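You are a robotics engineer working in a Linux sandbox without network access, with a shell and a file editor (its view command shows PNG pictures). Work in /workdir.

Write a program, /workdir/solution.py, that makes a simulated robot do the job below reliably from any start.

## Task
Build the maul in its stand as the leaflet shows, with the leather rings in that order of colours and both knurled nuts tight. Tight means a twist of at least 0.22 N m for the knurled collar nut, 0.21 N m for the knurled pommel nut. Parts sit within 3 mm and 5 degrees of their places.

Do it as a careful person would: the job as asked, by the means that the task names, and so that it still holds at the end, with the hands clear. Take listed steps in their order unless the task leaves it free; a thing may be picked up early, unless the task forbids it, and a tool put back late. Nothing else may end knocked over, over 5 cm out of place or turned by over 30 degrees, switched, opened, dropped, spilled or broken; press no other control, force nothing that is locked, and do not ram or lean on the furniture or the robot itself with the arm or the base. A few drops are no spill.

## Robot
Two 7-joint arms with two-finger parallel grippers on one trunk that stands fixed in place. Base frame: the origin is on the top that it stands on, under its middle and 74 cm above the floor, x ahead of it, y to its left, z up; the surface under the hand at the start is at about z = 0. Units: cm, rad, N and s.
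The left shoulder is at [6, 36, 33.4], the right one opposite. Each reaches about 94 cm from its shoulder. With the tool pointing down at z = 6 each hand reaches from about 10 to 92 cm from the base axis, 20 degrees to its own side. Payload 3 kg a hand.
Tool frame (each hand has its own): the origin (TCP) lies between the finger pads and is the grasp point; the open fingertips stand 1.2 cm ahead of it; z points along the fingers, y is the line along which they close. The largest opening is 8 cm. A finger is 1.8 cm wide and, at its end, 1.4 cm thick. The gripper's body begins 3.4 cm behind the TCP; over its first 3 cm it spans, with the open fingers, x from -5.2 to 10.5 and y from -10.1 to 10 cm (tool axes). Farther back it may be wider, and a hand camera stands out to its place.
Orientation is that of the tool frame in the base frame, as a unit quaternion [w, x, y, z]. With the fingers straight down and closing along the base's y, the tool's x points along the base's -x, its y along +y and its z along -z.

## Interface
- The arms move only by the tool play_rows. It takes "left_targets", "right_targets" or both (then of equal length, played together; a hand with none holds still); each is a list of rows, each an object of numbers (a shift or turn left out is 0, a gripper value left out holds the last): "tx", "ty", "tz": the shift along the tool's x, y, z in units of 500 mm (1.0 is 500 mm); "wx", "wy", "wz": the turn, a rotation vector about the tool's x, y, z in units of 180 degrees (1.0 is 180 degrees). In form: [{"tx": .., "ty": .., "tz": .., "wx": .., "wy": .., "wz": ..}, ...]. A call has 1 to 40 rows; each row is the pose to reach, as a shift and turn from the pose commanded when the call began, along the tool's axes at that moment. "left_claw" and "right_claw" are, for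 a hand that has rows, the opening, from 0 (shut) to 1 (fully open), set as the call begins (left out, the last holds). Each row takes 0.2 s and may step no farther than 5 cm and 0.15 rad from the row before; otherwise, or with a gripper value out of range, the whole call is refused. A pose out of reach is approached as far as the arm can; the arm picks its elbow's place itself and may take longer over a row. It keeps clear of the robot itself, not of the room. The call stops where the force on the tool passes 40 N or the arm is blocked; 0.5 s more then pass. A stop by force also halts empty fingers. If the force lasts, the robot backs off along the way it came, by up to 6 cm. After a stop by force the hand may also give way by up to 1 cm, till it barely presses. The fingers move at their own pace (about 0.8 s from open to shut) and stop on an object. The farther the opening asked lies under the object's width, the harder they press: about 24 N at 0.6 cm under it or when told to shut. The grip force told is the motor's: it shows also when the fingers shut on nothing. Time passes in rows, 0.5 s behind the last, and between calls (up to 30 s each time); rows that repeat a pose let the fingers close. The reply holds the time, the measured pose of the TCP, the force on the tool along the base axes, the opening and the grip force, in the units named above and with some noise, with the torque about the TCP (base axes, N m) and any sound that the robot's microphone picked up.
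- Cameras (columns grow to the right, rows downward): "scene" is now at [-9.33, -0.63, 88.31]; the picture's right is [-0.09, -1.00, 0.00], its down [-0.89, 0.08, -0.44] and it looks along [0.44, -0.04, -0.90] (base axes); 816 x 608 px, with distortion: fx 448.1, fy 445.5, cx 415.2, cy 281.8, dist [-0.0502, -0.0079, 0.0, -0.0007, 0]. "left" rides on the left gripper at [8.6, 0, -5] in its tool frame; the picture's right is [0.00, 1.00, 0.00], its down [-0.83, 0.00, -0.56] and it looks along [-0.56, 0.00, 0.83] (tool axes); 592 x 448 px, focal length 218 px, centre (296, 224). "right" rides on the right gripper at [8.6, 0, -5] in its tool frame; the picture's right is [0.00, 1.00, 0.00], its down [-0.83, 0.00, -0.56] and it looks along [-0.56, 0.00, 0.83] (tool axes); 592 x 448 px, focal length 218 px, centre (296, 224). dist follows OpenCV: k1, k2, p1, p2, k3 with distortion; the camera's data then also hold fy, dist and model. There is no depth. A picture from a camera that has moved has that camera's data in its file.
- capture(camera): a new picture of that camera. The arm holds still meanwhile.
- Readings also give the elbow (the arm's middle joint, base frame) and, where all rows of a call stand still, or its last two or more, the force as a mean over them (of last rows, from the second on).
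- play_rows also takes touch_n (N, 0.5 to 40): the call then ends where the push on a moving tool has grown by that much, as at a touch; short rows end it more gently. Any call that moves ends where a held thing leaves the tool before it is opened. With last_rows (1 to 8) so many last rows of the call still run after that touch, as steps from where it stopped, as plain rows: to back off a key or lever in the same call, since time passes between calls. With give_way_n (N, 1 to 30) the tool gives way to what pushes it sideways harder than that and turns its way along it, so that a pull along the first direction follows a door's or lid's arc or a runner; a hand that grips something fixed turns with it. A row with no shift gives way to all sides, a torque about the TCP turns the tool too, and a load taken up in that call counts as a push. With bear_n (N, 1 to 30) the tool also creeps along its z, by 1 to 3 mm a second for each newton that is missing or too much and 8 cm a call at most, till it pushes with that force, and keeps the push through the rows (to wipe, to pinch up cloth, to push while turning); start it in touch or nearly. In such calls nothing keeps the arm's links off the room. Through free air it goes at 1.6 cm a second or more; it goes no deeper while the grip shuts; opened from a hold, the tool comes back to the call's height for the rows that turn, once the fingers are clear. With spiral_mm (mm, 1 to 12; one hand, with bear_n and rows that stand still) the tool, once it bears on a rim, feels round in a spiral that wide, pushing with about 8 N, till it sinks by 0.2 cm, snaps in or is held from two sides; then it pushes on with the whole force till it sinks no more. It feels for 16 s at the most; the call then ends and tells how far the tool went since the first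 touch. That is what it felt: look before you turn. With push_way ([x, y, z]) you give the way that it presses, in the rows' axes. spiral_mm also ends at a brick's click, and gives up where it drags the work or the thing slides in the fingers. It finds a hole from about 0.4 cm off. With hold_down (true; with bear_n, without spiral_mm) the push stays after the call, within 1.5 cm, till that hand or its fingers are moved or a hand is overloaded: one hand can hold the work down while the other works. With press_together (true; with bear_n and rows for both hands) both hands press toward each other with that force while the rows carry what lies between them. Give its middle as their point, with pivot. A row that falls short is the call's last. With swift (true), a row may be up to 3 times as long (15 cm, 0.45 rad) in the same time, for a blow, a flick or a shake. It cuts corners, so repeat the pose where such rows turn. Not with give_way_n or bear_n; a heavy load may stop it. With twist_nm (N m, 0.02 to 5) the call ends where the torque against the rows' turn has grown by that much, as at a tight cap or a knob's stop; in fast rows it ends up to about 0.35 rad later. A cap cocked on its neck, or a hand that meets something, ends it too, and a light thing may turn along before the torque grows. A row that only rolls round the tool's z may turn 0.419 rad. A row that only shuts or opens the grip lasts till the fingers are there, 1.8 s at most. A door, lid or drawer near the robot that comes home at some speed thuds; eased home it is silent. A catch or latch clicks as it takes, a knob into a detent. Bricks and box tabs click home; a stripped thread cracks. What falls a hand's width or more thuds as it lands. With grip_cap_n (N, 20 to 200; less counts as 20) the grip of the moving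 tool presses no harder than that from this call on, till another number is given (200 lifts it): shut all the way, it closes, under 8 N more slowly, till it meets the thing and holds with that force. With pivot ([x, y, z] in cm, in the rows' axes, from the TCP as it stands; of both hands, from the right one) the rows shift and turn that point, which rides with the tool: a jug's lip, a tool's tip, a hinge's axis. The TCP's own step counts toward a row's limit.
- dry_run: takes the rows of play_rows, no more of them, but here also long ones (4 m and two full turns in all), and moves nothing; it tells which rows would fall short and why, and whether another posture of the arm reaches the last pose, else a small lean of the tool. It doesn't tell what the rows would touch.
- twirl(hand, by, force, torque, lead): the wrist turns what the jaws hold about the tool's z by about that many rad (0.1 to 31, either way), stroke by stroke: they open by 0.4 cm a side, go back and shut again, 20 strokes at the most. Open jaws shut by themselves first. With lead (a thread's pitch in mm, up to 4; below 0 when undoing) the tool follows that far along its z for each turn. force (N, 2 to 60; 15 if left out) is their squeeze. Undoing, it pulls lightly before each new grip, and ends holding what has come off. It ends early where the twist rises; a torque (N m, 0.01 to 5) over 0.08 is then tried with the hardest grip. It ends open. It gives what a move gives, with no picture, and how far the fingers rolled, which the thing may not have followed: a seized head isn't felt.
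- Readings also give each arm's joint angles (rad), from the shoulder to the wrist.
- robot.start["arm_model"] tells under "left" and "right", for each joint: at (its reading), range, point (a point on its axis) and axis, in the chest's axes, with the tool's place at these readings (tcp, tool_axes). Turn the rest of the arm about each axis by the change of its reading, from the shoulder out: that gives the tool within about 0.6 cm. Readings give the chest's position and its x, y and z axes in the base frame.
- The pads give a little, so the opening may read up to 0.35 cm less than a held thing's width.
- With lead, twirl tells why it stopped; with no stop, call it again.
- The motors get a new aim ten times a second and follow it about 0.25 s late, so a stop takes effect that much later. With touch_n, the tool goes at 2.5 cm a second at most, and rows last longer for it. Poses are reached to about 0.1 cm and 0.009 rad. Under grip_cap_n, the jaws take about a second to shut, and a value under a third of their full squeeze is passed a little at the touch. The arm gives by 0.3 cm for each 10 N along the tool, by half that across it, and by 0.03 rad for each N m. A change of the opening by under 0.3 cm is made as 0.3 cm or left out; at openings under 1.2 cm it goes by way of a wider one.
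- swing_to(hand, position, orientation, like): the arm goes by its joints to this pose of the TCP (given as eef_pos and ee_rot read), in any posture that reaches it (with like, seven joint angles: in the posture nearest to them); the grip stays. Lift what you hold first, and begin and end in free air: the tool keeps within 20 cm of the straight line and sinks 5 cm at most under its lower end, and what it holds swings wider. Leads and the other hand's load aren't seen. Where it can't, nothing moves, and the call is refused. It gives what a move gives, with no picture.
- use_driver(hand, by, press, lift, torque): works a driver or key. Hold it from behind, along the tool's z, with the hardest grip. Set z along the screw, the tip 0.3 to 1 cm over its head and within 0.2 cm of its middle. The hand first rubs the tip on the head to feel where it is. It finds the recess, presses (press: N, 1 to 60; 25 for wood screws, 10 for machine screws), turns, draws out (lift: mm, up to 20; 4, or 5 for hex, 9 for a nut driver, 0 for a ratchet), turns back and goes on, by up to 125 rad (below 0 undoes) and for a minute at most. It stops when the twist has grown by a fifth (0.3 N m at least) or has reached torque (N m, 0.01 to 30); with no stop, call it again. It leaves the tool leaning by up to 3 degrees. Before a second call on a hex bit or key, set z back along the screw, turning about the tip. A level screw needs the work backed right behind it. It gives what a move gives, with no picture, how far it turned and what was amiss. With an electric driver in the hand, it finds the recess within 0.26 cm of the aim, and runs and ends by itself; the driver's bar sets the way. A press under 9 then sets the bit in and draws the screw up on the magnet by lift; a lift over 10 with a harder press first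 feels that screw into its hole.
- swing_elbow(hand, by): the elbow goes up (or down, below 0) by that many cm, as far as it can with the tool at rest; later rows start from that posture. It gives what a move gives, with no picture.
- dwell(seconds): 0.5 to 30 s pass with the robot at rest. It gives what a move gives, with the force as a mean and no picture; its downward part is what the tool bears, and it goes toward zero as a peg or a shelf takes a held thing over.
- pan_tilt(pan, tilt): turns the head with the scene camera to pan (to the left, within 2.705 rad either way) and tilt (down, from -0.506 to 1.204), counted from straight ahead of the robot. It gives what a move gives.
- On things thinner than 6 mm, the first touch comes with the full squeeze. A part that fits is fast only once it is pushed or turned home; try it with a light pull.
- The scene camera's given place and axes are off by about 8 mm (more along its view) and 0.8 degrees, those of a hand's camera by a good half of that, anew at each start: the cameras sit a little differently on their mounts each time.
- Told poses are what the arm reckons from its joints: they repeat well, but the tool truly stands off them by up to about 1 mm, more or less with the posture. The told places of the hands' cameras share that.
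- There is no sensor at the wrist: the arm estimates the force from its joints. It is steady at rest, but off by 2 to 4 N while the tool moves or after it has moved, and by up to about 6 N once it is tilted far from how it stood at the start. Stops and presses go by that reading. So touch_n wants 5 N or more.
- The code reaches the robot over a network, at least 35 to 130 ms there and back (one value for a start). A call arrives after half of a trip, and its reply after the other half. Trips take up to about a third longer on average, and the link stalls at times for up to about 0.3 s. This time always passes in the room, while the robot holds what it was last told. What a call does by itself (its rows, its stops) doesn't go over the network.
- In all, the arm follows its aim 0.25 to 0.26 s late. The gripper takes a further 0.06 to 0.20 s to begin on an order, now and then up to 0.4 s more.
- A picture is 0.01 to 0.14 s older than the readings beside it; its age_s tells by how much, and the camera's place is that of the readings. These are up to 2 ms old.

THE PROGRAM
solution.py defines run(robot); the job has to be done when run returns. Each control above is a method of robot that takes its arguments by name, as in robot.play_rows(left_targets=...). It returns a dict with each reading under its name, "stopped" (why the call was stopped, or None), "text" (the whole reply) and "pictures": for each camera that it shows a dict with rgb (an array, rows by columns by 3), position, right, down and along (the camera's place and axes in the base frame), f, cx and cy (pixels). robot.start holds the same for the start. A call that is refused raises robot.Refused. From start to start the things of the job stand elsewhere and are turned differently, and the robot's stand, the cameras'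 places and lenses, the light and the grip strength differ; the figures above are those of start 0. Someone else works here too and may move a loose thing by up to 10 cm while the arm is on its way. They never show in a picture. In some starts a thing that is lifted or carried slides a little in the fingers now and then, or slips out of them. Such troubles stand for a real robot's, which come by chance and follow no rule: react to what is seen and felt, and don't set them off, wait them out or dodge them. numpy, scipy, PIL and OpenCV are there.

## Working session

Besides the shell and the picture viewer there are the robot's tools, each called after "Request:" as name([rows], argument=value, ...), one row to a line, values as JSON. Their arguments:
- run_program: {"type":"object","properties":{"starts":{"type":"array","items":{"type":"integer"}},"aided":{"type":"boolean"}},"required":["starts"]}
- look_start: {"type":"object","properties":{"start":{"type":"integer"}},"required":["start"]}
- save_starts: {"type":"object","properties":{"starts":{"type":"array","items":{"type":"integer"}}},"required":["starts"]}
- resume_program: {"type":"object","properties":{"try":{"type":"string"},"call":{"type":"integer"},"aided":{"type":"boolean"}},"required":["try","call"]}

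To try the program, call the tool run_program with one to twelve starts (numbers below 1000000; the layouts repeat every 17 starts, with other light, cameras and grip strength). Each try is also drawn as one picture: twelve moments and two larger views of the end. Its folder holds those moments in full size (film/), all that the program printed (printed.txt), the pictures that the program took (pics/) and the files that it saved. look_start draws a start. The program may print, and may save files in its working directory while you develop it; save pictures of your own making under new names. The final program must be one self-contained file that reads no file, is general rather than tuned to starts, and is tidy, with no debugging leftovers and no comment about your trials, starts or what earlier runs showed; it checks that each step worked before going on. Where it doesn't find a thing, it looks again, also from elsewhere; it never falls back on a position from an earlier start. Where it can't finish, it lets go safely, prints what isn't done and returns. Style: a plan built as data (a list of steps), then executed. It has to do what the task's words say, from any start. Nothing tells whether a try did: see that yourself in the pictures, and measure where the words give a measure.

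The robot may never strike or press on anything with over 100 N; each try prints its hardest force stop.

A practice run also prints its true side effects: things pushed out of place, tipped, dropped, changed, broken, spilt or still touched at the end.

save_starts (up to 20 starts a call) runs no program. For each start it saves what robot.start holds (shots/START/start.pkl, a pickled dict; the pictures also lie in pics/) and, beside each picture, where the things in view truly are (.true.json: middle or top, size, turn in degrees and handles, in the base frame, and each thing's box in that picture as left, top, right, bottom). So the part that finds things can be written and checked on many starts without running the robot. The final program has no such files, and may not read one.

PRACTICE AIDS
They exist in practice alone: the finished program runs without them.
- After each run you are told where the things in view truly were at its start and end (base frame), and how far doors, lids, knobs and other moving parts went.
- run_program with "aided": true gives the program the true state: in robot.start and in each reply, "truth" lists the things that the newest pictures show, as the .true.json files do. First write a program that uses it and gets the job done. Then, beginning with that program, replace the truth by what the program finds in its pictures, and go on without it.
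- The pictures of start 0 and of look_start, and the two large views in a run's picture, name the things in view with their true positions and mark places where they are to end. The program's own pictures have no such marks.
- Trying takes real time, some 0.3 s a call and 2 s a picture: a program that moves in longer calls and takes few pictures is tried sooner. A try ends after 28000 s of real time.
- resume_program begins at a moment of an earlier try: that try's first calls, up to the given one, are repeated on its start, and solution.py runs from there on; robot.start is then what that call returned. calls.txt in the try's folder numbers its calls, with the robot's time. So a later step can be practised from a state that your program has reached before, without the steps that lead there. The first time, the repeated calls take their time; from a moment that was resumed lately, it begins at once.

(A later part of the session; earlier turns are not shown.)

```bash
cd /workdir && python3 - <<'E'
import glob,json,numpy as np,cv2
stands={918:(36,4.5),919:(36,4.5),920:(31,9.5),921:(36,4.5),922:(36,4.5),923:(36,4.5),924:(36,4.5),925:(36,4.5),926:(36,9.5),927:(26,4.5),928:(36,4.5),929:(36,9.5)}
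tiles=[]
for s in stands:
    f=sorted(glob.glob(f'runs/085_start{s}/pics/*.png'))[-1]
    im=cv2.imread(f)
    t=im[110:330,216:376]
    t=cv2.resize(t,None,fx=1.6,fy=1.6,interpolation=cv2.INTER_CUBIC)
    cv2.putText(t,str(s),(4,18),0,0.6,(0,255,255),2)
    tiles.append(t)
cv2.imwrite('end085.png',np.vstack([np.hstack(tiles[:6]),np.hstack(tiles[6:])]))
E
grep -n "#" solution.py | cut -c1-170 | head -70
```

```text
13:# ---------------------------------------------------------------- the parts and the plan
20:    profile: tuple  # (radius, height) pairs from the foot upward
21:    hole: float     # radius of its bore
22:    grip: float     # height of the grasp point over the foot
60:    seat: float = 0.0     # height at which the part's foot is to end
61:    guided: bool = False  # the part is too heavy, and its way too long, to let it slide down the rod
62:    twist: float = 0.0    # N m that count as tight
82:# A tone is lightness, red over green and green over blue, as log ratios to the bench's mat.
83:# A colour is a pair of tones: plain, and with the light glancing off it.
88:USUAL_LIGHT = 4.2, -0.05, 0.02  # the mat's own tone in a picture with no colour cast
127:# ---------------------------------------------------------------- geometry
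187:# ---------------------------------------------------------------- outlines
188:# An outline is an array of edge points and their tangents, shaped (2, points, 3).
254:# ---------------------------------------------------------------- seeing
388:    foot: np.ndarray   # where it rests on the bench
391:    fall: float = 0.0  # how far it has toppled toward its yaw
569:    edge: np.ndarray  # middle of its lower edge
696:# ---------------------------------------------------------------- kinematics
852:# ---------------------------------------------------------------- moving an arm
885:    SELF_MARGIN = 2.5  # nearer than this to the robot's own body, the controller may refuse
897:        self.parking = None  # the posture in which it keeps out of the other arm's way
898:        self.visited = []    # postures that its swings have passed through
900:        self.views = []      # its camera's views of the stand
902:        self.axis = None     # where this arm reckons the middle of the stand to be
947:    # Rows
987:    # Clearance and planning
1099:# ---------------------------------------------------------------- the bench
1131:        # It is taken near its point of balance. The last ways serve only to lay it down somewhere handier.
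1140:        # Either end may become its top, and it is best taken near that end.
1199:        self.builders = []  # the arms that can work over the stand
1204:        self.mistaken = []  # places where no part could be had after all
1205:        self.upset = set()  # parts that may have toppled
1212:    # Choosing and moving an arm
1247:    # Getting to know the room
1335:    # Keeping track of the parts
1459:# ---------------------------------------------------------------- the job
1469:        self.arm = None      # the arm at work
1470:        self.way_out = []    # poses that lead its hand back into free air
1471:        self.gripped = None  # its load as it lay in the fingers when they had just shut
1472:        self.offered = None  # the last step whose part got as far as the stand
1474:    # Holding a part
1681:    # The steps
1784:        # The fingers bite best on the rising flank of a knurl, so the short strokes begin at staggered angles.
1814:    # Running the plan
```

View /workdir/end085.png

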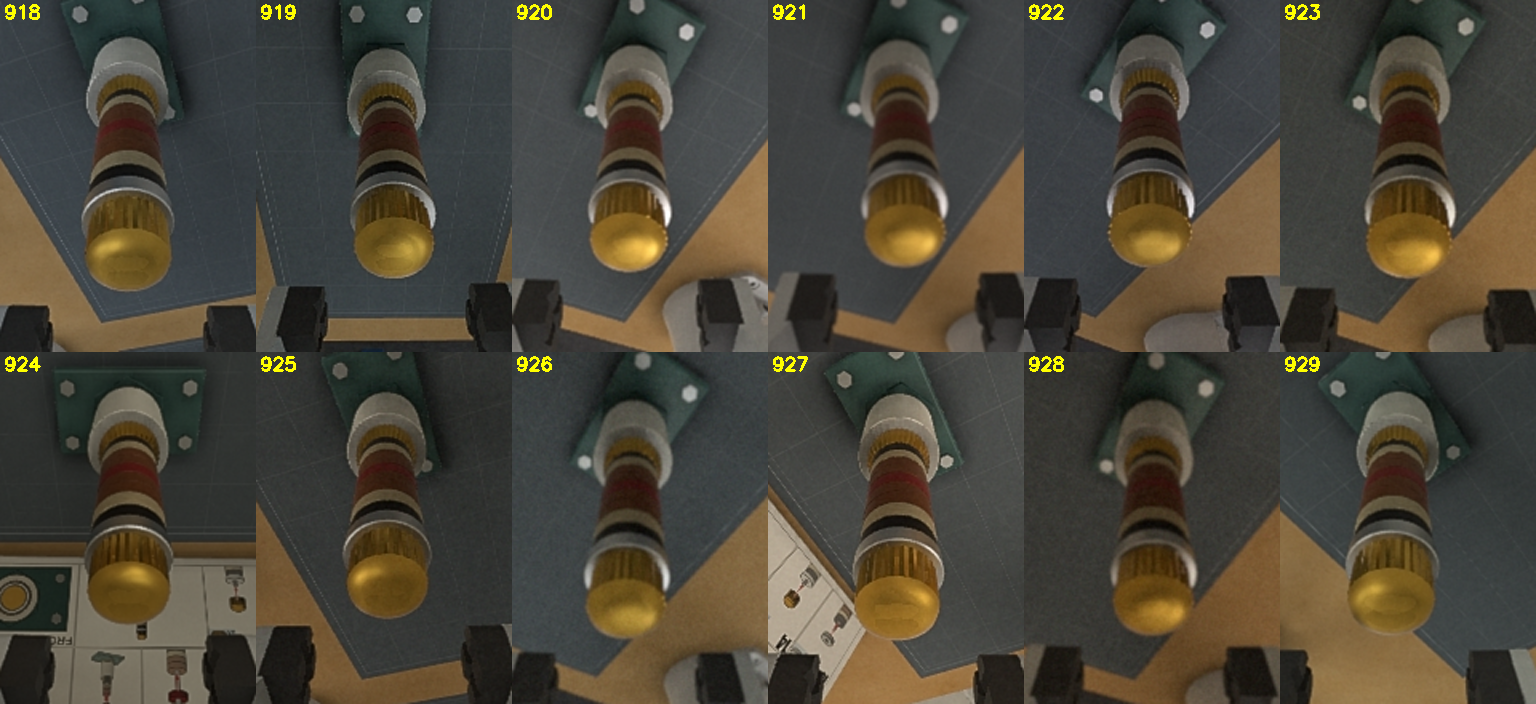

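```bash
cd /workdir && cat runs/085_start*/printed.txt | sort | uniq -c; cmp solution.py runs/085_start918/solution.py && echo identical
```

```text
     12 The maul is built.
      1 the brown leather ring is not where it was seen; trying again
      1 the collar nut has slipped out of the fingers; trying again
      1 the cream leather ring has slid in the fingers; trying again
      1 the cream leather ring is not where it was seen; trying again
      1 the nylon head has slipped out of the fingers; trying again
      1 the nylon head is not where it was seen; trying again
      1 the way to the black leather ring is not clear; trying again
identical
```

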